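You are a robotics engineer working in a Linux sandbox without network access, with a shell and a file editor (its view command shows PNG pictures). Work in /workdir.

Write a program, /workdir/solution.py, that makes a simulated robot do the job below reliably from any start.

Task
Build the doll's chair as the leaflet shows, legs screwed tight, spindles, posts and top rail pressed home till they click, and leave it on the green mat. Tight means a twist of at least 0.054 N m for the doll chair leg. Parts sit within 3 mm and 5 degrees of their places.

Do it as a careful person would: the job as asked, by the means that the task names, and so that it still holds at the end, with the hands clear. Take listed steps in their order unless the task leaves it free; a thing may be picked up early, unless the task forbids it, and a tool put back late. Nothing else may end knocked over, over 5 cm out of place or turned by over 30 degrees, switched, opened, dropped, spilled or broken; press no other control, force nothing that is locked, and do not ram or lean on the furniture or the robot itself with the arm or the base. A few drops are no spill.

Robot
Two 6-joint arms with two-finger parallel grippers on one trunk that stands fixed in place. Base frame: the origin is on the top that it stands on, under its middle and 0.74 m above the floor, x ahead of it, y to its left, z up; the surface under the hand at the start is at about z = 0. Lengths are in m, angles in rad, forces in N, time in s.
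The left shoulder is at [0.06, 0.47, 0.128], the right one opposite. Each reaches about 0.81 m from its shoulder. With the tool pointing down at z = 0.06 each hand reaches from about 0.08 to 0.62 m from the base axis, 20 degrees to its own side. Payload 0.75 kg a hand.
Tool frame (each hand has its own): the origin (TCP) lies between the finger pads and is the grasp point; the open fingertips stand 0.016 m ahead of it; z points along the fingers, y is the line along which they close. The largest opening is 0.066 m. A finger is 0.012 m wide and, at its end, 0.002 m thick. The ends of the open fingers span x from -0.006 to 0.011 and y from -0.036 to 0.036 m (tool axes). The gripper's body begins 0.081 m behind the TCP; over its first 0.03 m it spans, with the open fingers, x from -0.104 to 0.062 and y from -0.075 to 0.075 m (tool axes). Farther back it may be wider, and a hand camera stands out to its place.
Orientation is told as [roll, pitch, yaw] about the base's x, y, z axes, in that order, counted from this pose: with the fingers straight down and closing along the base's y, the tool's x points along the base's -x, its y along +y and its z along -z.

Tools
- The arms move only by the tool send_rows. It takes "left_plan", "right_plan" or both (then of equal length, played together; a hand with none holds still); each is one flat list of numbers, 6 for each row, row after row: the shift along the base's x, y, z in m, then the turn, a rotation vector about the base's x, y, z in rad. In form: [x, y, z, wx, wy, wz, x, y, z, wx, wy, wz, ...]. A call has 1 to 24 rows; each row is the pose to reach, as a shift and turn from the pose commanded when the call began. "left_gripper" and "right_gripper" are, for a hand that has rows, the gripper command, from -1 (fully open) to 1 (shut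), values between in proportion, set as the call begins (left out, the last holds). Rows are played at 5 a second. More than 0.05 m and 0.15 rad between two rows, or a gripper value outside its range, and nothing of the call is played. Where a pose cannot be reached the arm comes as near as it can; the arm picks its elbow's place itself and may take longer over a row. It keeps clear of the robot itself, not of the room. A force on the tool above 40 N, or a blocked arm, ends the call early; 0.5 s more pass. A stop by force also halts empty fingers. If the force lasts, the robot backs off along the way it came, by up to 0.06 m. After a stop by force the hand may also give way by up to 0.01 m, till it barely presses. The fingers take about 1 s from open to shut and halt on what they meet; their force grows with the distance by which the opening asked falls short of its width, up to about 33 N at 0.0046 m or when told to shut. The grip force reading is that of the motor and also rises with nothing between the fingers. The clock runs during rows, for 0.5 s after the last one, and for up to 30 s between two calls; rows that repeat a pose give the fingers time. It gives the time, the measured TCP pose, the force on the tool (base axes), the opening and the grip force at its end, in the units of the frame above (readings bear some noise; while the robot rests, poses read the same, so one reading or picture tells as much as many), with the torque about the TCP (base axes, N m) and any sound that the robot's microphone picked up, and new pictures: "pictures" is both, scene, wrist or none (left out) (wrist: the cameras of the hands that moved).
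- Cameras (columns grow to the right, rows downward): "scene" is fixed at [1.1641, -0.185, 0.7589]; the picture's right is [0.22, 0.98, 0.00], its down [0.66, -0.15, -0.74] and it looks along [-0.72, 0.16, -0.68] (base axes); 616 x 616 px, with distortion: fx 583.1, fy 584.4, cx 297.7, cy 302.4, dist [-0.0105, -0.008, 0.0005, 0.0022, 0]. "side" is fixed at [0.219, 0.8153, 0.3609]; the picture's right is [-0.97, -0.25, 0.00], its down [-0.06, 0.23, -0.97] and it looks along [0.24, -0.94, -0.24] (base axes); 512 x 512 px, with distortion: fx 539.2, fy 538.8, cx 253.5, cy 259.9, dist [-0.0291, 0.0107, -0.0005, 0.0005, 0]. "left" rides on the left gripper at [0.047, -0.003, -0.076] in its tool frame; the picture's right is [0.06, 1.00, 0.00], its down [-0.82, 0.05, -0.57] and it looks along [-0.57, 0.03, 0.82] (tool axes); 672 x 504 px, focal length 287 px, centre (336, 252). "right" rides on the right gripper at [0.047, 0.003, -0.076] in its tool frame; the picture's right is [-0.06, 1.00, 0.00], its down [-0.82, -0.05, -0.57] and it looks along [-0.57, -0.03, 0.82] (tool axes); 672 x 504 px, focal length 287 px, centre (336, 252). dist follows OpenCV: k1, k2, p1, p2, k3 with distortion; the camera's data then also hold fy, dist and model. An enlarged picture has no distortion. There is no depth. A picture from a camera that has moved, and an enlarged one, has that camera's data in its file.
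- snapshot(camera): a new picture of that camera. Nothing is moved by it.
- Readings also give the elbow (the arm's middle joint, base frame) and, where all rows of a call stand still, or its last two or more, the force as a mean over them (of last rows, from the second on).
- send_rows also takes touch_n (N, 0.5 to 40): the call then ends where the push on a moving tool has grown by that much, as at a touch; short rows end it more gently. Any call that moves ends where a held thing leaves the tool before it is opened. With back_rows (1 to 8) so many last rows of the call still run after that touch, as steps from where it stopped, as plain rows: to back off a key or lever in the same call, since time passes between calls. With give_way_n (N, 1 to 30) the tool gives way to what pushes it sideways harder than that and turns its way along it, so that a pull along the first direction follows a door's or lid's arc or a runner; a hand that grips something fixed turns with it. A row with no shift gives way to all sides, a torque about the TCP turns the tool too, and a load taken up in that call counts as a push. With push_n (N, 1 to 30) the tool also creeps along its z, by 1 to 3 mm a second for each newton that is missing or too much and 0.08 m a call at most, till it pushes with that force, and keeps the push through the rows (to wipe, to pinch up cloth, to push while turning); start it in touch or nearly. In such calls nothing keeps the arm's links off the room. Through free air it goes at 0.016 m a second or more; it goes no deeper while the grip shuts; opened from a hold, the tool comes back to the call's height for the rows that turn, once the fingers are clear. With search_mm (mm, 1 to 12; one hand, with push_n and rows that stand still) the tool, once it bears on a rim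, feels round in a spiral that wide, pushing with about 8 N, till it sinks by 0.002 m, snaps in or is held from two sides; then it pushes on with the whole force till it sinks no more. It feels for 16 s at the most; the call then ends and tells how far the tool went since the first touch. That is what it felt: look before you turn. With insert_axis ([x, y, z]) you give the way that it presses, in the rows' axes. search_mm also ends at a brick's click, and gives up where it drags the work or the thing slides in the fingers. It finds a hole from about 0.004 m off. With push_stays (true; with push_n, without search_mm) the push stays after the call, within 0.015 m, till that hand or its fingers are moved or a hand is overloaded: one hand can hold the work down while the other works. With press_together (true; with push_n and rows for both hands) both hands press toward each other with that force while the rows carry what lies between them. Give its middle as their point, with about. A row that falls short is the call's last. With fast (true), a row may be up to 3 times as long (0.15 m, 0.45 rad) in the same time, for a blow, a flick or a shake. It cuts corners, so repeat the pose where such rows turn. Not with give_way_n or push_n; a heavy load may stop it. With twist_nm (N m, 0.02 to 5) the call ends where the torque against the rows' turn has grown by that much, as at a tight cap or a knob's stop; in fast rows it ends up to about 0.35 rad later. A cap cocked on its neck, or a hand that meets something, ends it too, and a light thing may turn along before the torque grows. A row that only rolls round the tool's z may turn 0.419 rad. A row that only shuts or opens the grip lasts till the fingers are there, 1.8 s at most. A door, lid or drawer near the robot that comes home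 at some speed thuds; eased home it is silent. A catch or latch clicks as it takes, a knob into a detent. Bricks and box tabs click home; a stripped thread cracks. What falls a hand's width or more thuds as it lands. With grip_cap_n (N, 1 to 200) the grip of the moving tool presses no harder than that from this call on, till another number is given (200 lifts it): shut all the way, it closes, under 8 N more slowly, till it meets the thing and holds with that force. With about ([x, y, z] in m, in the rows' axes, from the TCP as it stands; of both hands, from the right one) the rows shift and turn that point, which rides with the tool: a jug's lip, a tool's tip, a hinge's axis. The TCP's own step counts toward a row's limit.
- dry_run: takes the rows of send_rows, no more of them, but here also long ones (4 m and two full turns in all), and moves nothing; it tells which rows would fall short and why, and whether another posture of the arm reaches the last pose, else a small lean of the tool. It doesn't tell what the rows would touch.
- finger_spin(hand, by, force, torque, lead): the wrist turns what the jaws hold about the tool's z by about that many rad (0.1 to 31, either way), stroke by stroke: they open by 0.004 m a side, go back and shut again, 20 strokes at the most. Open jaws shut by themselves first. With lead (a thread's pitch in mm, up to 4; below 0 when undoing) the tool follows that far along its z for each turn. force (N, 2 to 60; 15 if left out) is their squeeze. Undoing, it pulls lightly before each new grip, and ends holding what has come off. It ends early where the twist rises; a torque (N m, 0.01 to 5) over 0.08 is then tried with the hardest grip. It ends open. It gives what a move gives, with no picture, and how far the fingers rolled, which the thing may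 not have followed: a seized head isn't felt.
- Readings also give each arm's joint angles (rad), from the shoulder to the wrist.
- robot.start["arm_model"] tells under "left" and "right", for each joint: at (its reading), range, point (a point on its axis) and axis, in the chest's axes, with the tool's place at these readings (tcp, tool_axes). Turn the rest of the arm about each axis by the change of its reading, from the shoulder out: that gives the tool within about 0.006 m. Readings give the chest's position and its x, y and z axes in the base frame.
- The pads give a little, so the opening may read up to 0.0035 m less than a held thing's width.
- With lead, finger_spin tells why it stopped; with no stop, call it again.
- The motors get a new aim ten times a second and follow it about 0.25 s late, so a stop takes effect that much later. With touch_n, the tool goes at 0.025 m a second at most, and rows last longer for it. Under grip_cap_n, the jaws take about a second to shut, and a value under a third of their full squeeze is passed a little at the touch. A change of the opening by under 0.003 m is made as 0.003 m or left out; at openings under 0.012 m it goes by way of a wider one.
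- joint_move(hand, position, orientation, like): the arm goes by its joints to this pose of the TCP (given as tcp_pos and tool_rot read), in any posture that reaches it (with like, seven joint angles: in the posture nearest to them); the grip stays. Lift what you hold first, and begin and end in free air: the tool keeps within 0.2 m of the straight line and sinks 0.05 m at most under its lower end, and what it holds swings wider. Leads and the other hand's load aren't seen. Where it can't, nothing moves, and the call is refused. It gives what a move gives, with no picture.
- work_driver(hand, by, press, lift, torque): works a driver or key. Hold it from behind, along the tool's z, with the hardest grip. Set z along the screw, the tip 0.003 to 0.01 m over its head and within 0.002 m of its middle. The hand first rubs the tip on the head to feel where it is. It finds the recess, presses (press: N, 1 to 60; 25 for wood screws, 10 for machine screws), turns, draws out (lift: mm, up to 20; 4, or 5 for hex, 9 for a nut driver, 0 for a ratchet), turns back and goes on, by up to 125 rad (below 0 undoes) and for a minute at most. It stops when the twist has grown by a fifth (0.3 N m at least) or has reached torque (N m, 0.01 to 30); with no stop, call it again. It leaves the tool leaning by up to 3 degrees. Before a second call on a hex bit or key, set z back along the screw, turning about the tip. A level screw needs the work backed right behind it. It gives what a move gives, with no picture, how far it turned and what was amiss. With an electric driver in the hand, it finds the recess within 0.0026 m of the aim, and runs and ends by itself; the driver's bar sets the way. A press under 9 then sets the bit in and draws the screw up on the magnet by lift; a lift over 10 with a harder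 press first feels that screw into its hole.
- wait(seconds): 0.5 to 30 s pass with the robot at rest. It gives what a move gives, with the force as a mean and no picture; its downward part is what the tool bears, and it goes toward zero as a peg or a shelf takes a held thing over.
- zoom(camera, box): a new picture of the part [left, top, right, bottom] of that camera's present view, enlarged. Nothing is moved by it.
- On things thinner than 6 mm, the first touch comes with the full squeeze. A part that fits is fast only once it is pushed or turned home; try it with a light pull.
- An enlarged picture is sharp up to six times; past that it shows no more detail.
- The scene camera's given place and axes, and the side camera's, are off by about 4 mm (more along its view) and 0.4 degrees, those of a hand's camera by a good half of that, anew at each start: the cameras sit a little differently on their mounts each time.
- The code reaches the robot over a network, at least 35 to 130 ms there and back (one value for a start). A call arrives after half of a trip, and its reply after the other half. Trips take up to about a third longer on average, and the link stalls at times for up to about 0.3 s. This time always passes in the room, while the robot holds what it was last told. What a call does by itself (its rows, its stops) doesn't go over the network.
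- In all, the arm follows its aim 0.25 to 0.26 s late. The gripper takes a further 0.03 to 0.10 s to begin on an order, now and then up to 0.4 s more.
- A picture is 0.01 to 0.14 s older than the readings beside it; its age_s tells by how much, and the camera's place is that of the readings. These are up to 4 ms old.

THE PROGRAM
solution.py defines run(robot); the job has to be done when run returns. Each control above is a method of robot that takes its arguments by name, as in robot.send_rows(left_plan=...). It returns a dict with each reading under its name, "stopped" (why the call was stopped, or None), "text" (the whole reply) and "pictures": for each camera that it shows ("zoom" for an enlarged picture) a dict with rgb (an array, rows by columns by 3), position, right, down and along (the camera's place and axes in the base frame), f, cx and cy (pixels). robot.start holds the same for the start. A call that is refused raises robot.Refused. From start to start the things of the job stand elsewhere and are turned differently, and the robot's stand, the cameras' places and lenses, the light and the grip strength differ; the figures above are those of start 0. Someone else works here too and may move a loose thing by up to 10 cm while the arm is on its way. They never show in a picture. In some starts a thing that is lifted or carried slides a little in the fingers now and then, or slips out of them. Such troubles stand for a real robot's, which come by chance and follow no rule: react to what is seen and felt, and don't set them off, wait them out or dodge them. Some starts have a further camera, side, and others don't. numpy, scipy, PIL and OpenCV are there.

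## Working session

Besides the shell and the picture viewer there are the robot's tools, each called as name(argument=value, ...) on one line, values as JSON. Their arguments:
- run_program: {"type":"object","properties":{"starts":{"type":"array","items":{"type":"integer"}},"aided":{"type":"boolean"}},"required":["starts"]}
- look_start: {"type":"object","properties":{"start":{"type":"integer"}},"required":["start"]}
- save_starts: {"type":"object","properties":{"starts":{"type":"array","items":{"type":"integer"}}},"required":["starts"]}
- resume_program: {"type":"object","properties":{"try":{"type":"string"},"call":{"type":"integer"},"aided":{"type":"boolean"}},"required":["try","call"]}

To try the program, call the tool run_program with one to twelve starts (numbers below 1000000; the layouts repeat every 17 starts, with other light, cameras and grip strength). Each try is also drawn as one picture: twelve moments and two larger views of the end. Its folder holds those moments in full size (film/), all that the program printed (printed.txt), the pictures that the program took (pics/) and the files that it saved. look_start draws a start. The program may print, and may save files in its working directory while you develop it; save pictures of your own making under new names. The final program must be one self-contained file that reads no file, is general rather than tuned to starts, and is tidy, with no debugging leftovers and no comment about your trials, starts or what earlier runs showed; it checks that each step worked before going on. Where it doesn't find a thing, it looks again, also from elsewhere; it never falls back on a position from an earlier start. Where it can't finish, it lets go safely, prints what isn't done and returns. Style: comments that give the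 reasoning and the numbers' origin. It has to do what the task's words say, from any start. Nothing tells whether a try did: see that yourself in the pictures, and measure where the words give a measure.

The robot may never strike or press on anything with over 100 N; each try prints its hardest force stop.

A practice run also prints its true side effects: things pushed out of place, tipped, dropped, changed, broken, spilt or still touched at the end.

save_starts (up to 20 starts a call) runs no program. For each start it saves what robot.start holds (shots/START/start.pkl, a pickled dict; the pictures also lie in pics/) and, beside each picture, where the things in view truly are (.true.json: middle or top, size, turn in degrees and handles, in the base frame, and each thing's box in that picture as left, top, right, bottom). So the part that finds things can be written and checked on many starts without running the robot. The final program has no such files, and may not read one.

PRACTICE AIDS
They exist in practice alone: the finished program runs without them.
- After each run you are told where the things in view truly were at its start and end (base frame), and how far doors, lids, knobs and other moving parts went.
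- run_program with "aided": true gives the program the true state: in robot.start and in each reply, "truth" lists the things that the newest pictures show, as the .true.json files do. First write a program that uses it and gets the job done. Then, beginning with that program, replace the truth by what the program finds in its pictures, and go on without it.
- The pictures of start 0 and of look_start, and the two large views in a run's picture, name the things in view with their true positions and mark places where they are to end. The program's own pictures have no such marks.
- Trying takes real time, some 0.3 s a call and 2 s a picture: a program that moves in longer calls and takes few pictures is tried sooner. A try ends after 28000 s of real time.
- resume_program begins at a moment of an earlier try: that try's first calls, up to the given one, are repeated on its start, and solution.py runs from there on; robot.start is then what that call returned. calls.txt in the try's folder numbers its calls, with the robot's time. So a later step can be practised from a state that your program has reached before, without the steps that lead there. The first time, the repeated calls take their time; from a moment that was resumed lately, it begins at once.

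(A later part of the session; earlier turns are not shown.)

```bash
cd /workdir; cat src/_head.txt src/a_geom.py src/b_arm.py src/c_move.py
```

```text
"""Builds the doll's chair: four legs are screwed into the upturned seat, the stool is stood up on the mat,
then the five spindles, the two corner posts and the top rail are pressed home, in the leaflet's order.

- Things are found by fitting models of their outlines to the edges in the pictures.
- The motors' readings are millimetres and degrees off, so both arms and all cameras are first calibrated
  on the seat's brass inserts.
- The joints are soft and stick. Moves are planned in joint space, with a model of that lag, and a force is
  made by aiming past a contact by as much as the joints give.
- Job.next_step picks each step from what is known of the work. A step that fails its check raises Trouble;
  the hands are then freed, everything is looked at anew and the job goes on from what is seen.

Units are m, rad and N. A pose is a 4 x 4 matrix in the base frame: T for a part, G for the tool.
"""
import collections
import copy
import functools
import itertools

import cv2
import numpy as np
from scipy.optimize import least_squares
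from scipy.spatial.transform import Rotation

EX, EY, EZ = np.eye(3)
DOWN = np.diag([-1.0, 1.0, -1.0])  # tool axes at roll = pitch = yaw = 0


class Trouble(Exception):
    """A step could not be done or did not pass its check."""


# ---------------------------------------------------------------- geometry

def unit(v):
    v = np.asarray(v, float)
    return v / np.maximum(np.linalg.norm(v, axis=-1, keepdims=True), 1e-12)


def norm(v):
    return float(np.linalg.norm(v))


def wrap(angle):
    return (angle + np.pi) % (2 * np.pi) - np.pi


def rot(vector):
    return cv2.Rodrigues(np.array(vector, float).reshape(3))[0]


def rotvec(matrix):
    return Rotation.from_matrix(matrix).as_rotvec()


def pose(position=(0, 0, 0), axes=None):
    T = np.zeros(np.shape(position)[:-1] + (4, 4)) + np.eye(4)
    T[..., :3, 3] = position
    if axes is not None:
        T[..., :3, :3] = axes
    return T


def inv(T):
    return pose(-T[:3, :3].T @ T[:3, 3], T[:3, :3].T)


def apply(T, points):
    return np.asarray(points, float) @ T[:3, :3].T + T[:3, 3]


def shifted(T, shift):
    return pose(T[:3, 3] + shift, T[:3, :3])


def turned(T, vector, about):
    """T turned by a rotation vector about a point, both in base axes."""
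    R = rot(vector)
    return pose(about + R @ (T[:3, 3] - about), R @ T[:3, :3])


def difference(A, B):
    """Shift and turn (base axes) that lead from pose B to pose A."""
    return np.r_[A[:3, 3] - B[:3, 3], rotvec(A[:3, :3] @ B[:3, :3].T)]


def stepped(T, step):
    return pose(T[:3, 3] + step[:3], rot(step[3:]) @ T[:3, :3])


def between(a, b):
    """Rotation vector of the shortest turn from direction a to direction b."""
    axis = np.cross(a, b)
    return unit(axis) * np.arctan2(norm(axis), np.dot(a, b))


def heading(v):
    return float(np.arctan2(v[1], v[0]))


def level(angle):
    return np.array([np.cos(angle), np.sin(angle), 0.0])


def tool_axes(towards, tilt=0.0, roll=0.0):
    """Fingers leaning by tilt from straight down to the heading; they close level at roll 0."""
    return rot(EZ * towards) @ rot(-EY * tilt) @ DOWN @ rot(EZ * roll)


def turns(angles, axis):
    """Stack of rotation matrices about base axis 1 (y) or 2 (z)."""
    i, j = (2, 0) if axis == 1 else (0, 1)
    R = np.zeros(np.shape(angles) + (3, 3))
    R[..., axis, axis] = 1
    R[..., i, i] = R[..., j, j] = np.cos(angles)
    R[..., j, i] = np.sin(angles)
    R[..., i, j] = -np.sin(angles)
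    return R


# ---------------------------------------------------------------- obstacles
# Each obstacle is a function from points (..., 3) to their distance from it.

def capsule(a, b, radius):
    a, b = np.array(a, float), np.array(b, float)

    def distance(p):
        t = np.clip((p - a) @ (b - a) / max(np.dot(b - a, b - a), 1e-12), 0, 1)
        return np.linalg.norm(p - a - t[..., None] * (b - a), axis=-1) - radius
    return distance


def block(T, size):
    back, half = inv(T), np.array(size) / 2

    def distance(p):
        d = np.abs(apply(back, p)) - half
        return np.linalg.norm(np.maximum(d, 0), axis=-1) + np.minimum(d.max(-1), 0)
    return distance


def balls(rows):
    centres, radii = rows[:, :3], rows[:, 3]

    def distance(p):
        square = (p * p).sum(-1)[..., None] - 2 * p @ centres.T + (centres * centres).sum(-1)
        return (np.sqrt(np.maximum(square, 0)) - radii).min(-1)
    return distance


def beads(a, b, radius, count):
    """Rows of x, y, z, radius along a line."""
    return np.c_[np.linspace(a, b, count), np.full(count, radius)]


# ---------------------------------------------------------------- the arms

JOINTS = [0, 1, 3, 4, 5, 6]  # the third of the seven readings is a dummy
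ELBOW_OFFSET = 0.0596        # the elbow stands this far ahead of the upper arm's line


# Balls that fill the links and the hand, each in its own frame; the outlines are from side views.
UPPER_ARM = np.vstack([beads((0, 0, 0.1), (0, 0, 0.25), 0.031, 9), [(0.03, 0, 0.295, 0.048), (0.06, 0, 0.3, 0.033)]])
FOREARM = np.vstack([beads((0, 0, 0.03), (0, 0, 0.15), 0.026, 6), beads((0, 0, 0.18), (0, 0, 0.27), 0.036, 4)])
PALM = np.vstack([beads((0, -0.056, -0.093), (0, 0.056, -0.093), 0.028, 5),          # finger rail
                  beads((0, 0, -0.125), (0, 0, -0.2), 0.036, 3),                     # wrist
                  beads((-0.09, -0.008, -0.117), (-0.09, 0.008, -0.117), 0.033, 2),  # block on a stalk
                  [(-0.048, 0, -0.12, 0.018), (0.047, 0, -0.08, 0.016)]])            # stalk, camera
FINGERTIP = 0.016


def finger_balls(opening):
    sections = ((0.011, 0.003, 0.002, 0.003), (0.0, 0.006, 0.005, 0.005), (-0.014, 0.01, 0.01, 0.008),
                (-0.032, 0.013, 0.016, 0.012), (-0.056, 0.013, 0.017, 0.013))
    return np.array([(i * x, j * (opening / 2 + out), z, radius)
                     for z, x, out, radius in sections for i in (-1, 1) for j in (-1, 1)])


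@functools.cache
def finger_skin(opening):
    """Points on the two wedges, close enough together that no rod passes between them."""
    points = []
    for back in np.arange(0, 0.07, 0.005):
        half, thick = min(0.006 + 0.34 * back, 0.025), min(0.002 + 0.49 * back, 0.027)
        across, out = (np.linspace(0, 1, int(size / 0.006) + 2) for size in (2 * half, thick))
        rim = [(u, v) for u in across for v in out if u in (0, 1) or v in (0, 1)]
        points += [(half * (2 * u - 1), j * (opening / 2 + thick * v), FINGERTIP - back) for u, v in rim for j in (-1, 1)]
    return np.array(points)


class Kinematics:
    """Closed-form model of one arm. Joint vectors are [heading, shoulder, elbow, forearm roll,
    wrist pitch, wrist roll], the left arm's mirrored readings turned to the right arm's signs."""

    def __init__(self, start, side):
        model = start["arm_model"][side]
        points = np.array(model["point"]) + start["chest position"]
        self.signs = np.array([-1, 1, 1, -1, 1, -1]) if side == "left" else np.ones(6)
        self.shoulder, self.stand, self.zeros = points[1], np.eye(3), np.zeros(6)
        self.upper = norm(points[3] - points[1])
        self.fore = norm(points[5] - points[3])
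        self.hand = norm(np.add(model["tcp"], start["chest position"]) - points[5])
        self.bend = np.arcsin(ELBOW_OFFSET / self.upper)
        limits = np.sort(np.array(model["range"])[JOINTS] * self.signs[:, None], axis=1)
        self.low, self.high = limits[:, 0] + 0.06, limits[:, 1] - 0.06
        # Nearly stretched, the elbow has to swing widely for a millimetre of reach.
        self.low[2] = self.bend + 0.22
        self.low[4] = 0.2  # a straight wrist is singular

    def frames(self, q):
        """Axes of the upper arm, forearm and tool and places of elbow, wrist and TCP."""
        q = np.asarray(q, float) + self.zeros
        waist = self.stand @ turns(q[..., 0], 2)
        upper = waist @ turns(q[..., 1], 1)
        fore = waist @ turns(q[..., 1] + q[..., 2], 1)
        tool = fore @ turns(q[..., 3], 2) @ turns(q[..., 4], 1) @ turns(q[..., 5], 2)
        elbow = self.shoulder + upper @ (self.upper * np.array([np.sin(self.bend), 0, np.cos(self.bend)]))
        wrist = elbow + self.fore * fore[..., 2]
        return upper, fore, tool, elbow, wrist, wrist + self.hand * tool[..., 2]

    def forward(self, q):
        _, _, tool, _, _, tcp = self.frames(q)
        return pose(tcp, tool)

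    def jacobian(self, q, point):
        """Shift of a point that rides with the tool, and the tool's turn, for each joint (6 x 6)."""
        upper, fore, tool, elbow, wrist, _ = self.frames(q)
        pitch = fore @ turns(q[3] + self.zeros[3], 2)
        axes = np.array([self.stand[:, 2], upper[:, 1], fore[:, 1], fore[:, 2], pitch[:, 1], tool[:, 2]])
        levers = point - np.array([self.shoulder, self.shoulder, elbow, wrist, wrist, wrist])
        return np.c_[np.cross(axes, levers), axes].T

    def solutions(self, T):
        """Both wrist postures (elbow up) for a tool pose, limits not checked."""
        wrist = (T[:3, 3] - self.hand * T[:3, 2] - self.shoulder) @ self.stand
        reach = norm(wrist)
        cosine = (reach ** 2 - self.upper ** 2 - self.fore ** 2) / (2 * self.upper * self.fore)
        if abs(cosine) > 1:
            return []
        fold = np.arccos(cosine)
        lean = np.arccos(wrist[2] / reach) - np.arctan2(self.fore * np.sin(fold), self.upper + self.fore * cosine)
        arm = [heading(wrist), lean - self.bend, fold + self.bend]
        W = (self.stand @ turns(arm[0], 2) @ turns(lean + fold, 1)).T @ T[:3, :3]
        roll, spin = np.arctan2(W[1, 2], W[0, 2]), np.arctan2(W[2, 1], -W[2, 0])
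        pitch = np.arccos(np.clip(W[2, 2], -1, 1))
        return [wrap(np.array(arm + hand) - self.zeros)
                for hand in ([roll, pitch, spin], [roll + np.pi, -pitch, spin + np.pi])]

    def inverse(self, T, near):
        """The posture for a tool pose that continues from near, or None."""
        found = self.solutions(T)
        return min(found, key=lambda q: norm(q - near)) if found else None

    def room(self, q):
        """How far the joints are from their limits."""
        return min(np.min(q - self.low), np.min(self.high - q))

    def posture(self, T):
        """The working posture (wrist bent down) for a tool pose, or None."""
        found = self.solutions(T)
        return found[0] if found and self.room(found[0]) > 0 else None

    def body(self, q, tool_balls):
        """Centres (..., n, 3) and radii (n) of balls that fill the arm and its hand."""
        upper, fore, tool, elbow, _, tcp = self.frames(q)
        links = ((upper, self.shoulder, UPPER_ARM), (fore, elbow, FOREARM), (tool, tcp, tool_balls))
        centres = [np.asarray(at)[..., None, :] + b[:, :3] @ np.swapaxes(R, -1, -2) for R, at, b in links]
        return np.concatenate(centres, axis=-2), np.concatenate([b[:, 3] for _, _, b in links])


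STICKY = np.array([0, 1, 1, 0, 0, 0], bool)  # shoulder and elbow have a wide friction band
STIFFNESS = np.array([150, 300, 300, 55, 55, 10])  # N m / rad, from pressing on the table


class Arm(Kinematics):
    """One arm with its camera. Its poses are the true ones, as far as they are calibrated;
    self.motors is the model by which the robot reads and commands."""

    # Spread of the errors: joint zeros, the foot's place and lean, the camera's place and axes.
    SPREAD = np.r_[0.015, 0.01, 0.01, [0.05] * 3, [0.005] * 3, [0.008] * 2, [0.002] * 3, [0.003] * 3]

    def __init__(self, cell, side):
        start = cell.robot.start
        super().__init__(start, side)
        self.cell, self.name, self.motors = cell, side, Kinematics(start, side)
        self.read(start)
        self.given_mount = inv(self.motors.forward(self.q)) @ camera_pose(start["pictures"][side])
        self.correct(np.zeros(len(self.SPREAD)))
        self.lens = Picture(start["pictures"][side], self)
        self.aim = self.q             # commanded joints
        self.way = np.ones(6)         # the way each joint last moved
        self.bias = np.zeros((2, 6))  # lag beyond the model's, moving down and up
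        self.unloaded = self.bias
        self.grasp = 0.0              # the opening with which it took its load

    def correct(self, errors):
        self.errors = errors
        self.zeros, self.shoulder = errors[:6], self.motors.shoulder + errors[6:9]
        self.stand = rot([errors[9], errors[10], 0])
        self.mount = self.given_mount @ stepped(np.eye(4), errors[11:])

    def stance(self, given):
        """The posture in which a picture with that given camera pose was taken."""
        q = self.motors.inverse(given @ inv(self.given_mount), self.q)
        return self.q if q is None or np.abs(q - self.q).max() > 0.03 else q

    def camera(self, q=None):
        return self.forward(self.q if q is None else q) @ self.mount

    def read(self, reply):
        side = self.name
        if side + "_tcp_pos" not in reply:
            return
        axes = Rotation.from_euler("xyz", reply[side + "_tool_rot"]).as_matrix() @ DOWN
        coarse = np.array(reply[side + "_joint angles"])[JOINTS] * self.signs
        fine = self.motors.inverse(pose(reply[side + "_tcp_pos"], axes), coarse)
        # The joint readings come in steps of 1.5 mrad; the tool's pose is read more finely.
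        self.q = fine if fine is not None and np.abs(fine - coarse).max() < 0.03 else coarse
        self.opening = reply[side + "_gripper_width"]
        self.squeeze = reply[side + "_grasp_force"]
        self.force = np.array(reply[side + "_contact_force"])
        self.twist = float(np.dot(reply[side + "_wrist_torque"], axes[:, 2]))

    @property
    def T(self):
        return self.forward(self.q)

    @property
    def hand_balls(self):
        """Balls of the hand and of what it holds (tool frame)."""
        back = inv(self.T)
        load = [part.balls(back @ part.T) for part in self.cell.parts if part.rides_with(self)]
        return np.vstack([PALM, finger_balls(self.opening)] + load)

    def lag(self, q, way):
        """How far the joints rest from their aim: they sag under gravity, and friction holds them
        back by a band that grows with the load (figures from moving each joint to and fro)."""
        _, fore, tool, _, wrist, _ = self.frames(q)
        reach = norm((wrist - self.shoulder)[:2])
        hand = -self.jacobian(q, wrist + tool[:, 2])[2, 3:5]
        sag = np.r_[0, 0.038 * reach, 0.009 * norm(fore[:2, 2]), 0.01 * hand, 0]
        band = np.r_[0.001, 0.028 * reach, 0.007, 0, 0, 0]
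        return sag - band * way + self.bias[(way > 0).astype(int), range(6)]

    def swing(self, q):
        """Go by the joints; this also fixes the commanded pose anew."""
        T = self.motors.forward(q)
        like = np.insert(q * self.signs, 2, 0.0)
        self.cell.call("joint_move", hand=self.name, position=T[:3, 3].tolist(), like=like.tolist(),
                       orientation=Rotation.from_matrix(T[:3, :3] @ DOWN).as_euler("xyz").tolist())
        self.aim = np.array(q)

    def command(self, aims, **options):
        """Send commanded postures as rows, 24 to a call, with more between those too far apart."""
        rows = [self.aim]
        for aim in aims:
            step = difference(self.motors.forward(aim), self.motors.forward(rows[-1]))
            count = int(max(norm(step[:3]) / 0.045, norm(step[3:]) / 0.135)) + 1
            rows += list(np.linspace(rows[-1], aim, count + 1)[1:])
        for first in range(1, len(rows), 24):
            start, part = self.motors.forward(self.aim), rows[first:first + 24]
            plan = np.concatenate([difference(self.motors.forward(q), start) for q in part])
            reply = self.send(plan, part[-1], **options)
        return reply

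    def send(self, plan, aim, **options):
        reply = self.cell.call("send_rows", **{self.name + "_plan": plan.tolist()}, **options)
        self.aim = self.q if reply["stopped"] else aim  # a stop makes the measured pose the commanded one
        if reply["stopped"]:
            raise Trouble(f"the {self.name} arm {reply['stopped']}")
        return reply

    def follow(self, postures, free=True, **options):
        """Pass through postures, commanding ahead of them by the lag that each joint will have.
        After a move through free air the lag that is left improves the model."""
        aims, last = [], self.q
        for q in postures:
            moved = np.abs(q - last) > 0.0007
            self.way = np.where(moved, np.sign(q - last), self.way)
            last = np.where(moved, q, last)
            aims.append(q - self.lag(q, self.way))
        if free:
            # The robot ignores steps under about 1 mm and 5 mrad. A last step that stays inside
            # the shoulder's friction band moves nothing, but makes it take up the exact aim.
            aims += [aims[-1] - [0, 0.008 * self.way[1], 0, 0, 0, 0], aims[-1]]
        reply = self.command(aims, **options)
        if free:
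            left = self.q - self.aim - self.lag(self.q, self.way)
            self.bias[(self.way > 0).astype(int), range(6)] += left * STICKY
            self.bias += left * [0.6, 0, 0, 0.4, 0.4, 0.4]  # these scatter by 2 mrad: average them
        return reply

    def settle(self, T, point=(0, 0, 0), tolerance=0.0006, tries=12):
        """Correct until a point of the tool frame is where the pose T has it."""
        for attempt in range(tries + 1):
            at = apply(self.T, point)
            miss = np.r_[apply(T, point) - at, difference(T, self.T)[3:]]
            near = abs(miss[2]) < 2 * tolerance and norm(miss[3:]) < 0.012
            if attempt == tries or near and norm(miss[:2]) < tolerance:
                return
            # The last bit is left to the joints that do not stick.
            used = ~STICKY if near and norm(miss[:2]) < 0.002 else np.ones(6, bool)
            weights = np.array([1, 1, 0.3, 0.04, 0.04, 0.04])
            step = np.linalg.lstsq(self.jacobian(self.q, at) * used * weights[:, None], miss * weights, rcond=1e-4)[0]
            self.follow([self.q + step])

    def relax(self):
        """Aim at the middle of the friction bands: from their edges the joints creep by up to 10 mm."""
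        middle = (self.lag(self.q, np.ones(6)) + self.lag(self.q, -np.ones(6))) / 2
        self.command([np.where(STICKY, self.q - middle, self.aim)])

    def jaws(self, opening, force=200):
        """Options of a move that opens the fingers to a width, or shuts them (0) with a force."""
        return {self.name + "_gripper": float(np.clip(1 - opening / 0.033, -1, 1)), "grip_cap_n": force}

    def grip(self, opening, force=200, rows=4):
        return self.command([self.aim] * rows, **self.jaws(opening, force))

    def take(self, part, force):
        """Shut the fingers on a part."""
        self.relax()
        self.grip(0, force, 6)
        self.grasp, self.unloaded = self.opening, self.bias.copy()
        if abs(self.opening - part.width) > 0.004:
            raise Trouble(f"the fingers missed the {part.name}")

    def holds(self):
        return abs(self.opening - self.grasp) < 0.004

    def lean(self, point, force):
        """Change of the aim at which the springy joints push with a force at a point."""
        return self.jacobian(self.q, point)[:3].T @ force / STIFFNESS

    def roll(self, angle):
        """Turn the wrist's last joint alone, which may go 0.419 rad a row."""
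        count, axis = int(abs(angle) / 0.41) + 1, self.motors.forward(self.aim)[:3, 2]
        plan = np.concatenate([np.r_[0, 0, 0, axis * angle * (i + 1) / count] for i in range(count)])
        self.send(plan, self.aim + np.eye(6)[5] * angle)

    def spaced(self, corners, speed=1.0):
        """Postures along a path through corners, eased at both ends and inside a row's limits."""
        fine = np.vstack([np.linspace(a, b, 20, endpoint=False) for a, b in zip(corners, corners[1:])] + [corners[-1]])
        _, _, tool, _, _, tcp = self.frames(fine)
        cost = np.max([np.linalg.norm(np.diff(tcp, axis=0), axis=1) / 0.03,
                       np.linalg.norm(np.diff(tool, axis=0), axis=(1, 2)) / np.sqrt(2) / 0.095,
                       np.abs(np.diff(fine, axis=0)).max(1) / 0.12], axis=0)
        run = np.r_[0, np.cumsum(cost + 1e-9)]
        t = np.linspace(0, 1, int(np.ceil(run[-1] / speed)) + 1)[1:]
        at = (t - 0.45 * np.sin(2 * np.pi * t) / (2 * np.pi)) * run[-1]
        return list(np.stack([np.interp(at, run, fine[:, j]) for j in range(6)], axis=1))

    def straight(self, A, B, near, step=0.005):
        """Postures on the straight way from pose A (left out) to pose B, or None if out of reach."""
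        gap, postures = difference(B, A), []
        count = int(max(norm(gap[:3]), 0.2 * norm(gap[3:])) / step) + 1
        for share in np.linspace(0, 1, count + 1)[1:]:
            q = self.inverse(stepped(A, share * gap), near)
            if q is None or self.room(q) < -0.05 or np.abs(q - near).max() > 0.5:
                return None
            postures.append(q)
            near = q
        return postures

    def glide(self, poses, step=0.005, **options):
        """Go straight to a tool pose, or through several, by that step a row."""
        postures, last = [self.q], self.T
        for T in np.reshape(poses, (-1, 4, 4)):
            more, last = self.straight(last, T, postures[-1], step), T
            if more is None:
                raise Trouble(f"the {self.name} arm cannot reach that far")
            postures += more
        return self.follow(postures[1:], **options)

    def clearance(self, q, obstacles, hand):
        """Least gap between the obstacles and the arm at postures q (..., 6), with those hand balls."""
        centres, radii = self.body(q, hand)
        return np.min([(distance(centres) - radii).min(-1) for distance in obstacles], axis=0)

    def balls(self, q=None):
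        return np.column_stack(self.body(self.q if q is None else q, self.hand_balls))

    def rate(self, poses, obstacles, opening):
        """How well the arm can take tool poses in turn: 1 with ample room, 0 or less if not at all."""
        postures = []
        for T in poses:
            postures.append(self.posture(T))
            if postures[-1] is None or np.abs(postures[-1] - postures[max(len(postures) - 2, 0)]).max() > 1:
                return -9.0
        gap = self.clearance(np.array(postures), obstacles, PALM).min() / 0.03
        if gap > 0:
            skin = np.vstack([apply(T, finger_skin(opening)) for T in poses])
            gap = min(gap, min(distance(skin).min() for distance in obstacles) / 0.008, 1)
        return gap * (0.5 + 0.5 * min(min(self.room(q) for q in postures) / 0.4, 1))

    def route(self, start, goal, obstacles, margin=0.03):
        """Corners of a joint path that keeps the margin, or near its ends as much of it as they have.
        Trees of random postures grow from both ends till they meet."""
        hand, tips, draw = self.hand_balls, np.array([start, goal]), self.cell.draw
        ends = self.clearance(tips, obstacles, hand)

        def free(a, b):
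            q = np.linspace(a, b, int(np.abs(b - a).max() / 0.03) + 3)
            away = np.abs(q[:, None] - tips).max(-1)
            needed = np.minimum(margin, (ends - 0.002 + 1.3 * margin * away).min(-1))
            return all(np.all(self.clearance(q[part], obstacles, hand) >= needed[part]) for part in (slice(None, None, -6), slice(None)))

        def shortened(path):
            skip = next(i for i in range(len(path) - 1, 0, -1) if i == 1 or free(path[0], path[i]))
            return path[:1] + (shortened(path[skip:]) if skip < len(path) - 1 else path[-1:])

        if free(start, goal):
            return [start, goal]
        trees = [[[start]], [[goal]]]
        for spread in np.linspace(0.15, 1.0, 900):
            fewest = min(trees, key=len)
            via = (start + (goal - start) * draw.uniform(-0.1, 1.1, 6) + 0.5 * spread * draw.normal(size=6) if draw.random() < 0.6
                   else fewest[draw.integers(len(fewest))][-1] + 0.15 * draw.normal(size=6))
            via, joined = np.clip(via, self.low, self.high), []
            for tree in trees if free(via, via) else ():
                for path in sorted(tree, key=lambda path: norm(path[-1] - via) + 0.2 * len(path))[:3]:
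                    if free(path[-1], via):
                        tree.append(path + [via])
                        joined.append(tree[-1])
                        break
            if len(joined) == 2:
                return shortened(joined[0] + joined[1][-2::-1])
        if margin < 0.012:
            raise Trouble(f"no free way for the {self.name} arm")
        return self.route(start, goal, obstacles, margin / 2)
```

```bash
cd /workdir; cat src/d_view.py src/e_fit.py src/f_parts.py
```

```text
# ---------------------------------------------------------------- pictures

def camera_pose(data):
    u, _, vt = np.linalg.svd(np.array([data["right"], data["down"], data["along"]], float).T)
    return pose(data["position"], u @ vt)


class FixedCamera:
    SPREAD = np.r_[0.004, 0.004, 0.008, [0.007] * 3]  # of its place and axes, as given

    def __init__(self, start, name):
        self.name, self.given = name, camera_pose(start["pictures"][name])
        self.correct(np.zeros(6))
        self.lens = Picture(start["pictures"][name], self)

    def correct(self, errors):
        self.errors = errors

    def stance(self, given):
        return None

    def camera(self, q=None):
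        return self.given @ stepped(np.eye(4), self.errors)


class Picture:
    def __init__(self, data, owner):
        self.rgb = np.asarray(data["rgb"])[..., :3].astype(np.float32)
        self.owner, self.stance = owner, owner.stance(camera_pose(data))
        self.T = owner.camera(self.stance)
        self.focal = np.array([data["f"], data.get("fy", data["f"])])
        self.centre = np.array([data["cx"], data["cy"]]) - 0.5  # array indices count from a pixel's middle
        self.dist = np.array(data.get("dist", np.zeros(5)), float)
        self.size = np.array(self.rgb.shape[1::-1])
        self.blockers = np.zeros((0, 4))  # balls of the arms, which hide what is behind them

    def shade(self):
        """Logarithm of the colours: an edge then reads alike in light and in shadow."""
        return np.log(cv2.GaussianBlur(self.rgb, (0, 0), 1.0) + 40)

    @property
    def eye(self):
        return self.T[:3, 3]

    def placed(self, T):
        """The same picture with its camera at another pose."""
        other = copy.copy(self)
        other.T = T
        return other

    def tinted(self, mix):
        """The same picture in one mix of its colours, if there is one."""
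        other = copy.copy(self)
        if mix is not None:
            other.rgb = np.maximum(self.rgb @ np.float32([mix] * 3).T, 0)
            other.__dict__.pop("shade", None)
        return other

    def distort(self, flat):
        k1, k2, p1, p2, k3 = self.dist
        x, y = flat[..., 0], flat[..., 1]
        r = np.minimum(x * x + y * y, 1.5)
        gain = 1 + r * (k1 + r * (k2 + r * k3))
        return np.stack([x * gain + 2 * p1 * x * y + p2 * (r + 2 * x * x),
                         y * gain + 2 * p2 * x * y + p1 * (r + 2 * y * y)], axis=-1)

    def project(self, points):
        seen = apply(inv(self.T), points)
        flat = seen[..., :2] / np.maximum(seen[..., 2:], 1e-4)
        return (self.distort(flat) if self.dist.any() else flat) * self.focal + self.centre

    def rays(self, pixels):
        flat = wanted = (np.asarray(pixels, float) - self.centre) / self.focal
        for _ in range(4):
            flat = flat + wanted - self.distort(flat)
        return unit(np.concatenate([flat, np.ones_like(flat[..., :1])], axis=-1)) @ self.T[:3, :3].T

    def at_height(self, pixels, z):
        rays = self.rays(pixels)
        return self.eye + rays * ((z - self.eye[2]) / rays[..., 2:])

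    def inside(self, pixels, margin=2):
        return np.all((pixels > margin) & (pixels < self.size - 1 - margin), axis=-1)

    def pixel(self, point):
        """Width of a pixel at that point."""
        return apply(inv(self.T), point)[..., 2] / self.focal[0]


def sample(image, pixels):
    pixels = np.asarray(pixels, np.float32)
    flat = pixels.reshape(pixels.shape[0], -1, 2)
    found = cv2.remap(image, flat, None, cv2.INTER_LINEAR, borderMode=cv2.BORDER_REPLICATE)
    return found.reshape(pixels.shape[:-1] + image.shape[2:])


def peaks(score, least, apart):
    """Row and column of local maxima, the best first."""
    top = cv2.dilate(score, np.ones((2 * apart + 1,) * 2, np.uint8))
    found = np.argwhere((score >= top) & (score > least))
    return found[np.argsort(-score[tuple(found.T)])]


def find_discs(picture, plane, extent, radius):
    """Middles of round patches that are lighter and warmer than the dark paint around them, on the
    xy plane of a pose. The picture is first redrawn as seen square to that plane."""
    warm = picture.rgb @ np.float32([1, 1, -0.9])
    warm = np.log(cv2.GaussianBlur(np.maximum(warm, 0), (0, 0), 0.8) + 25)
    cell = radius / 10
    ticks = np.arange(-extent, extent, cell)
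    grid = np.stack([*np.meshgrid(ticks, ticks), np.zeros((len(ticks),) * 2)], axis=-1)
    flat = cv2.GaussianBlur(sample(warm, picture.project(apply(plane, grid))), (0, 0), 0.8)
    slope = np.stack(np.gradient(flat)[::-1], axis=-1)
    slope /= np.linalg.norm(slope, axis=-1, keepdims=True) + 0.02
    offsets = np.stack(np.meshgrid(*[np.arange(-14.0, 15)] * 2), axis=-1)
    rim = np.exp(-0.5 * (np.linalg.norm(offsets, axis=-1) - 10) ** 2)
    kernel = -unit(offsets) * (rim / rim.sum())[..., None]
    score = sum(cv2.filter2D(slope[..., i], -1, kernel[..., i]) for i in (0, 1))
    spokes = np.array([level(a) for a in np.linspace(0, 2 * np.pi, 48, endpoint=False)])
    along = radius * np.linspace(0.78, 1.3, 27)
    found = []
    for row, column in peaks(score, 0.3, 12)[:16]:
        middle = grid[row, column]
        for _ in range(2):
            pixels = picture.project(apply(plane, middle + spokes[:, None] * along[:, None]))
            fall = np.maximum(-np.diff(sample(np.exp(warm), pixels), axis=1), 0)
            fall = np.maximum(fall - 0.5 * fall.max(1, keepdims=True), 0) + 1e-9
            edge = fall @ (along[1:] + along[:-1]) / 2 / fall.sum(1)
            # Until the camera is calibrated the redrawn disc is an ellipse.
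            terms = np.c_[spokes[:, :2], np.ones(48), spokes[:, 0] * spokes[:, 1], spokes[:, 0] ** 2 - 0.5]
            weight = np.ones(48)
            for _ in range(6):
                fit = np.linalg.lstsq(terms * weight[:, None], edge * weight, rcond=None)[0]
                miss = np.abs(edge - terms @ fit) / max(0.02 * radius, 0.3 * picture.pixel(plane[:3, 3]))
                weight = 1 / (1 + miss ** 2)
            middle = middle + np.r_[fit[:2], 0]
        if np.mean(miss < 1.5) > 0.7 and picture.inside(pixels).all():
            found.append(apply(plane, middle))
    return np.reshape(found, (-1, 3))


# ---------------------------------------------------------------- outline fitting
# A shape is a list of convex solids, each its corner points and its tone (-1 dark, 1 light).

def outline(picture, solids, count=220):
    """Points on the outline of solids, their outward normals in the picture and their tones."""
    hulls = []
    for corners, _ in solids:
        pixels = picture.project(corners)
        order = cv2.convexHull(pixels.astype(np.float32), returnPoints=False)[:, 0]
        sides = np.roll(pixels[order], -1, axis=0) - pixels[order]
        hulls.append((corners[order], pixels[order], unit(sides[:, ::-1] * [1, -1]), np.linalg.norm(sides, axis=1)))
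    spacing = max(sum(hull[3].sum() for hull in hulls) / count, 2.0)
    depths = [np.linalg.norm(corners - picture.eye, axis=1).max() for corners, _ in solids]
    found = []
    for i, (corners, _, normals, lengths) in enumerate(hulls):
        run = np.r_[0, np.cumsum(lengths)]
        at = np.arange(spacing / 2, run[-1], spacing)
        side = np.searchsorted(run, at) - 1
        share = ((at - run[side]) / lengths[side])[:, None]
        points = corners[side] * (1 - share) + np.roll(corners, -1, axis=0)[side] * share
        pixels = picture.project(points)
        seen = np.ones(len(at), bool)
        for j, (_, rim, outward, _) in enumerate(hulls):
            if j != i and (solids[j][1] == solids[i][1] or depths[j] < depths[i]):
                seen &= (((pixels + normals[side])[:, None] - rim) * outward).sum(-1).max(1) > 0
        found.append(np.c_[points, normals[side], np.full(len(at), solids[i][1])][seen])
    found = np.vstack(found)
    return found[:, :3], found[:, 3:5], found[:, 5]


def in_sight(eye, points, blockers):
    """Which points no ball (rows of x, y, z, radius) hides from the eye."""
    centres, radii = blockers[:, :3] - eye, blockers[:, 3]
    outside = np.linalg.norm(centres, axis=1) > radii + 0.004  # a hand's camera sits inside its own ball
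    centres, radii = centres[outside], radii[outside]
    along = np.clip(unit(points - eye) @ centres.T, 0, np.linalg.norm(points - eye, axis=1)[:, None])
    square = (centres * centres).sum(1) - 2 * along * (unit(points - eye) @ centres.T) + along ** 2
    return np.all(square > radii ** 2, axis=1)


def edges_across(picture, pixels, normals, tones, reach, keep=5):
    """Offsets (pixels) and strengths (0 to 1) of the clearest edges along each normal."""
    steps = np.arange(-reach - 1.0, reach + 2)
    shade = sample(picture.shade, pixels[:, None] + normals[:, None] * steps[:, None])
    slope = shade[:, 2:] - shade[:, :-2]
    size = np.linalg.norm(slope, axis=2) / np.sqrt(3)
    before, here, after = size[:, :-2], size[:, 1:-1], size[:, 2:]
    # A dark part is mostly darker than its ground, but gloss can turn that round.
    expected = slope[:, 1:-1].sum(2) * tones[:, None] < 0
    strength = (here >= before) * (here > after) * here ** 2 / (here ** 2 + 0.1 ** 2) * np.where(expected, 1, 0.4)
    offsets = steps[2:-2] + np.clip(0.5 * (after - before) / np.maximum(2 * here - before - after, 1e-6), -1, 1)
    best = np.argsort(-strength, axis=1)[:, :keep]
    return np.take_along_axis(offsets, best, 1), np.take_along_axis(strength, best, 1)


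def freedoms(T, shifts=(), spins=(), about=None):
    """Columns of shift and turn by which a pose may be off: one standard deviation each."""
    lever = T[:3, 3] - (T[:3, 3] if about is None else about)
    return np.array([np.r_[s, 0, 0, 0] for s in shifts] + [np.r_[np.cross(w, lever), w] for w in spins]).T


def sliding(T, shift, turn):
    return freedoms(T, [EX * shift, EY * shift], [EZ * turn])


def fit_shape(shape, T, free, pictures):
    """The pose near T at which the shape's outline lies best on the edges of the pictures, and for
    each picture that shows it the share of the outline that found an edge."""
    draw, x = np.random.default_rng(0), np.zeros(free.shape[1])
    for stage in range(3):
        now = stepped(T, free @ x)
        solids, parts = [(apply(now, corners), tone) for corners, tone in shape], []
        for index, picture in enumerate(pictures):
            found = outline(picture, solids)
            seen = picture.inside(picture.project(found[0])) & in_sight(picture.eye, found[0], picture.blockers)
            points, normals, tones = (column[seen] for column in found)
            if len(points) < 12:
                continue
            pixels = picture.project(points)
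            moves = free[:3].T[:, None] + np.cross(free[3:].T[:, None], points - now[:3, 3])
            slopes = ((picture.project(points + 0.01 * moves) - pixels) * normals).sum(-1).T * 100
            spread = np.linalg.norm(slopes, axis=1).max()
            reach = int(6 + (2.5, 0.4, 0)[stage] * spread)
            parts.append((slopes, *edges_across(picture, pixels, normals, tones, reach),
                          np.full(len(points), max(1.5, (0.3, 0.08, 0)[stage] * spread)), np.full(len(points), index)))
        if not parts:
            return T, np.zeros(1)
        slopes, offsets, strengths, widths, source = (np.concatenate(column) for column in zip(*parts))

        def support(trials, width):
            gaps = offsets - ((trials - x) @ slopes.T)[..., None]
            return strengths * np.exp(-0.5 * (gaps / width[:, None]) ** 2)

        def best(trials, width, count):
            score = support(trials, width).max(-1).sum(-1) - 0.5 * (trials ** 2).sum(1)
            return trials[np.argsort(-score)[:count]]

        trials = x + (1.1, 0.15, 0)[stage] * draw.normal(size=((900, 100, 1)[stage], len(x)))
        trials = best(np.vstack([x, trials]), widths, 14)
        for share in np.linspace(0, 1, 10):
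            width = widths ** (1 - share) * 0.8 ** share
            weights = support(trials, width)
            weights *= weights == weights.max(-1, keepdims=True)
            weights /= width[:, None] ** 2
            normal = np.einsum("ni,tn,nj->tij", slopes, weights.sum(-1), slopes, optimize=True) + np.eye(len(x))
            trials = x + np.linalg.solve(normal, ((weights * offsets).sum(-1) @ slopes - x)[..., None])[..., 0]
        trials = best(trials, np.full(len(widths), 1.2), 1)
        hits = support(trials, np.full(len(widths), 2.0))[0].max(-1)
        x = trials[0]
    return stepped(T, free @ x), np.array([hits[source == i].mean() for i in np.unique(source)])


def edge_maps(picture, slack):
    """For 16 directions, how clear an edge lies within slack pixels across which it gets lighter that
    way. Clutter has edges of all directions and scores nothing, like what is hidden or outside."""
    slope = np.stack(np.gradient(picture.shade.mean(2))[::-1], axis=-1)
    size = np.linalg.norm(slope, axis=-1) + 1e-6
    disc, maps = cv2.getStructuringElement(cv2.MORPH_ELLIPSE, (2 * int(slack) + 1,) * 2), []
    for angle in np.arange(16) * np.pi / 8:
        clear = size ** 2 / (size ** 2 + 0.07 ** 2) * np.maximum(slope @ level(angle)[:2] / size, 0) ** 8
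        maps.append(cv2.GaussianBlur(cv2.dilate(clear.astype(np.float32), disc), (0, 0), 0.5 * slack))
    seen = np.pad(np.ones(size.shape, np.uint8)[1:-1, 1:-1], 1)
    for ball in picture.blockers[picture.pixel(picture.blockers[:, :3]) * picture.focal[0] > 0.1]:
        middle = np.clip(picture.project(ball[:3]), -1e4, 1e4).round().astype(int).tolist()
        cv2.circle(seen, middle, int(ball[3] / picture.pixel(ball[:3]) + slack), 0, -1)
    return (maps - np.mean(maps, axis=0)) * seen


def search(picture, shape, rests, middle, reach, step, count=6):
    """The likeliest poses of a shape that lies within reach of a point in one of some resting poses,
    at any yaw. Its outline changes slowly with the place, so it is made once for a tile of places."""
    maps, found = edge_maps(picture, max(0.6 * step / picture.pixel(middle), 1)), []
    tiles = int(np.ceil(reach / 0.16))

    def grid(ticks):
        return np.array([(x, y, 0) for x in ticks for y in ticks])

    shifts = grid(np.arange(-reach / tiles, reach / tiles, step))
    for rest, tile in itertools.product(rests, grid(np.arange(1 - tiles, tiles, 2) * reach / tiles)):
        width = max(np.linalg.norm((corners @ rest[:3, :3].T)[:, :2], axis=1).max() for corners, _ in shape)
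        for yaw in np.linspace(0, 2 * np.pi, int(4 * width / step) + 1, endpoint=False):
            T = pose(np.r_[middle[:2], rest[2, 3]] + tile, rot(EZ * yaw) @ rest[:3, :3])
            points, normals, tones = outline(picture, [(apply(T, corners), tone) for corners, tone in shape], 64)
            ways = np.round(np.arctan2(*(-normals.T * tones)[::-1]) * 8 / np.pi).astype(int) % 16
            pixels = np.clip(picture.project(points + shifts[:, None]) + 0.5, 0, picture.size - 1).astype(int)
            score = maps[ways, pixels[..., 1], pixels[..., 0]].mean(1)
            found += [(score[i], shifted(T, shifts[i])) for i in np.argsort(-score)[:2]]
    best = []
    for score, T in sorted(found, key=lambda f: -f[0]):
        if len(best) < count and all(norm(difference(T, other) * [1, 1, 1, 0.05, 0.05, 0.05]) > 0.02 for other in best):
            best.append(T)
    return best


# ---------------------------------------------------------------- the parts
# All sizes were measured in calibrated close-ups of the kit.

MAT_TOP = 0.005
SEAT_SIZE = np.array([0.1632, 0.139, 0.022])
# Seat frame: origin in its middle, y to the back, z up when the chair stands.
INSERTS = np.array([[0.058, -0.048, -0.011], [-0.058, -0.048, -0.011], [0.052, 0.04, -0.011], [-0.052, 0.04, -0.011]])
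INSERT_RADIUS = 0.007
HOLES = np.array([(x, 55 - 19 * (x / 64) ** 2, 11) for x in (-64, -42, -21, 0, 21, 42, 64)]) / 1000
HOLE_RADIUS = 0.0055  # of the mouths: 5 mm for a spindle, 6 mm for a post
ARC_RADIUS, ARC_ANGLE = 0.1186, 0.637  # the rail's middle line: its radius and half its angle
FLIPPED = rot(EX * np.pi)
ROUND = np.radians(np.arange(0, 360, 10))


def ring(radius, z, count=20):
    return np.array([radius * level(a) + z * EZ for a in np.linspace(0, 2 * np.pi, count, endpoint=False)])


def lathed(profile, tone):
    """A convex solid from pairs of height and radius in mm."""
    return np.vstack([ring(radius, z) for z, radius in profile]) / 1000, tone


class Part:
    """A thing with a pose: on the table, or riding with a parent (an arm or the seat)."""
    name, shape, beads = "", [], np.zeros((0, 4))
    spins = [0.0]     # turns about its z axis that leave it the same
    rests = [pose()]  # the ways it can rest on the table
    slides = []       # moves that change its outline so little that a fit can be caught at one of them
    tint = None       # a mix of red, green and blue in which it stands out from wood
    clear = 0.45      # the share of its outline that a picture must show
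    fast = False      # screwed or clicked home
    lost = False      # known not to be at its pose
    home = None       # its pose in the seat's frame when it is fast

    def __init__(self, T):
        self.parent, self.local = None, T

    @property
    def T(self):
        return self.local if self.parent is None else self.parent.T @ self.local

    @T.setter
    def T(self, T):
        self.local = T if self.parent is None else inv(self.parent.T) @ T

    def attach(self, parent):
        T, self.parent = self.T, parent
        self.T = T

    def rides_with(self, other):
        return self is other or self.parent is other or isinstance(self.parent, Part) and self.parent.parent is other

    def balls(self, T=None):
        return np.c_[apply(self.T if T is None else T, self.beads[:, :3]), self.beads[:, 3]]

    def corners(self):
        return apply(self.T, np.vstack([corners for corners, _ in self.shape]))

    def obstacle(self):
        return balls(self.balls())


class Rod(Part):
    """Frame: origin at the tip that goes into the seat, z along it."""
    length = shank = girth = width = 0.0  # whole length, of the tip, greatest radius, width in the grip
    spins = ROUND

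    @property
    def ends(self):
        return apply(self.T, [[0, 0, 0], [0, 0, self.length]])

    @property
    def rests(self):
        return [pose(EZ * 0.001), pose([-self.length / 2, 0, self.girth], rot(EY * np.pi / 2))]

    def obstacle(self):
        a, b = apply(self.T, [[0, 0, self.girth], [0, 0, self.length - self.girth / 2]])
        return capsule(a, b, self.girth)


class Leg(Rod):
    name, length, shank, girth, width = "leg", 0.132, 0.007, 0.0105, 0.0165
    shape = [lathed([(7, 9.7), (29, 10.5), (131.5, 8.3)], -1)]
    beads = beads((0, 0, 0.01), (0, 0, 0.124), 0.0105, 9)


TOP_TENON = lathed([(117, 3), (121, 3), (124, 1.4)], 1)


class Spindle(Rod):
    name, length, shank, girth, width = "spindle", 0.124, 0.009, 0.0054, 0.008
    shape = [lathed([(9, 4.8), (49, 5.4), (117, 4.0)], -1), TOP_TENON, lathed([(0, 2.3), (1.5, 3.5), (9, 3.5)], 1)]
    beads = beads((0, 0, 0.005), (0, 0, 0.119), 0.0055, 15)


class Post(Rod):
    name, length, shank, girth, width = "post", 0.124, 0.009, 0.0074, 0.0115
    shape = [lathed([(9, 6.6), (49, 7.4), (117, 6.0)], -1), TOP_TENON, lathed([(0, 3.3), (1.5, 4.5), (9, 4.5)], 1)]
    beads = beads((0, 0, 0.007), (0, 0, 0.117), 0.0075, 12)


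def seat_rim(z, inset=0.0):
    """The seat's outline: corners rounded by 42 mm at the back and 20 mm at the front."""
    half, points = SEAT_SIZE[:2] / 2, []
    for k, (signs, radius) in enumerate((((1, 1), 0.042), ((-1, 1), 0.042), ((-1, -1), 0.02), ((1, -1), 0.02))):
        middle = np.r_[(half - radius) * signs, z]
        points += [middle + (radius - inset) * level(a) for a in (k + np.linspace(0, 1, 9)) * np.pi / 2]
    return np.array(points)


class Seat(Part):
    name, width = "seat", SEAT_SIZE[2]
    shape = [(np.vstack([seat_rim(-0.011, 0.0015), seat_rim(-0.0095), seat_rim(0.0095), seat_rim(0.011, 0.0015)]), -1)]
    beads = np.vstack([beads((-x, y, 0), (x, y, 0), 0.012, 8)
                       for x, y in zip([0.068, 0.071, 0.071, 0.071, 0.071, 0.068, 0.05], np.linspace(-0.059, 0.059, 7))])
    rests = [pose(EZ * SEAT_SIZE[2] / 2, FLIPPED)]

    def obstacle(self):
        return block(self.T, SEAT_SIZE)


def on_arc(angle):
    return ARC_RADIUS * np.array([np.sin(angle), np.cos(angle) - 1, 0])


def rail_piece(*angles):
    pillar, tone = lathed([(-15, 8.2), (13, 8.2), (15, 6.2)], -1)
    return np.vstack([pillar + on_arc(angle) for angle in angles]), tone


class Rail(Part):
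    """Frame: origin half way up at the top of its arc, which bulges toward y."""
    name, width, height, girth = "rail", 0.017, 0.03, 0.0082
    rests = [pose(EZ * height / 2)]
    slides = [pose(on_arc(angle), rot(-EZ * angle)) for angle in (-0.12, -0.06, 0.06, 0.12)]
    shape = [rail_piece(a, a + ARC_ANGLE / 4) for a in np.arange(-4, 4) * ARC_ANGLE / 4]
    beads = np.array([np.r_[on_arc(a) + EZ * z, 0.009] for a in np.linspace(-ARC_ANGLE, ARC_ANGLE, 15) for z in (-0.007, 0.007)])


def rectangle(x, y, z):
    return np.array([(x, y, z), (-x, y, z), (-x, -y, z), (x, -y, z)])


class Tray(Part):
    """Frame: origin under its middle. A board with holes, the rack, holds rods upright in it."""
    name, width, half, floor, height = "tray", 0.005, np.array([0.125, 0.145]), 0.006, 0.016
    shape = [(np.vstack([rectangle(*half, 0), rectangle(*half, height)]), 1)]
    rack, slots, drawn, clear = None, [], False, 0.6  # at a wrong yaw two of four legs still fit

    def obstacle(self):
        back = inv(self.T)

        def distance(p):
            p = apply(back, p)
            outside = (np.abs(p[..., :2]) - self.half).max(-1)
            rim = np.maximum(np.abs(outside + self.width / 2) - self.width / 2, p[..., 2] - self.height)
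            return np.min([rim, np.maximum(outside, p[..., 2] - self.floor), type(self).rack(p)], axis=0)
        return distance


class LegTray(Tray):
    rack = block(pose([0, -0.05, 0]), [0.15, 0.125, 0.03])
    slots = [(Leg, (x, y, 0.008)) for x in (-0.045, 0.045) for y in (-0.0875, -0.0125)]


class UprightTray(Tray):
    rack = block(pose([0, -0.025, 0]), [0.2, 0.14, 0.03])
    slots = ([(Spindle, (x, -0.07, 0.007)) for x in (-0.075, -0.025, 0.025, 0.075)]
             + [(Post, (-0.06, 0.02, 0.007)), (Spindle, (0, 0.02, 0.007)), (Post, (0.06, 0.02, 0.007))])


class Mat(Part):
    name, half, floor, tint = "mat", np.array([0.11, 0.1]), MAT_TOP, (-2, 3, -1)
    shape = [(rectangle(*half, floor), 1)]

    def obstacle(self):
        return block(self.T, 2 * np.r_[self.half, self.floor])


class Leaflet(Part):
    """Frame: origin on the table. An A3 sheet that faces -y leans back on a stand."""
    name, sheet, tint = "leaflet", pose([0, -0.024, 0.1335], rot(EX * 1.0725)), (-1.2, 0, 2)
    shape = [(np.array([(x, y, z) for x in (-0.21, 0.21) for y, z in ((-0.096, 0.002), (0.056, 0.265))]), 1)]
    beads = np.c_[apply(sheet, [(x, y, -0.01) for x in np.linspace(-0.19, 0.19, 11) for y in np.linspace(-0.12, 0.125, 8)]),
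                  np.full(88, 0.026)]

    def obstacle(self):
        pieces = block(self.T @ self.sheet, [0.42, 0.297, 0.002]), block(self.T @ pose([0, 0.03, 0.06]), [0.42, 0.13, 0.12])
        return lambda p: np.minimum(pieces[0](p), pieces[1](p))
```

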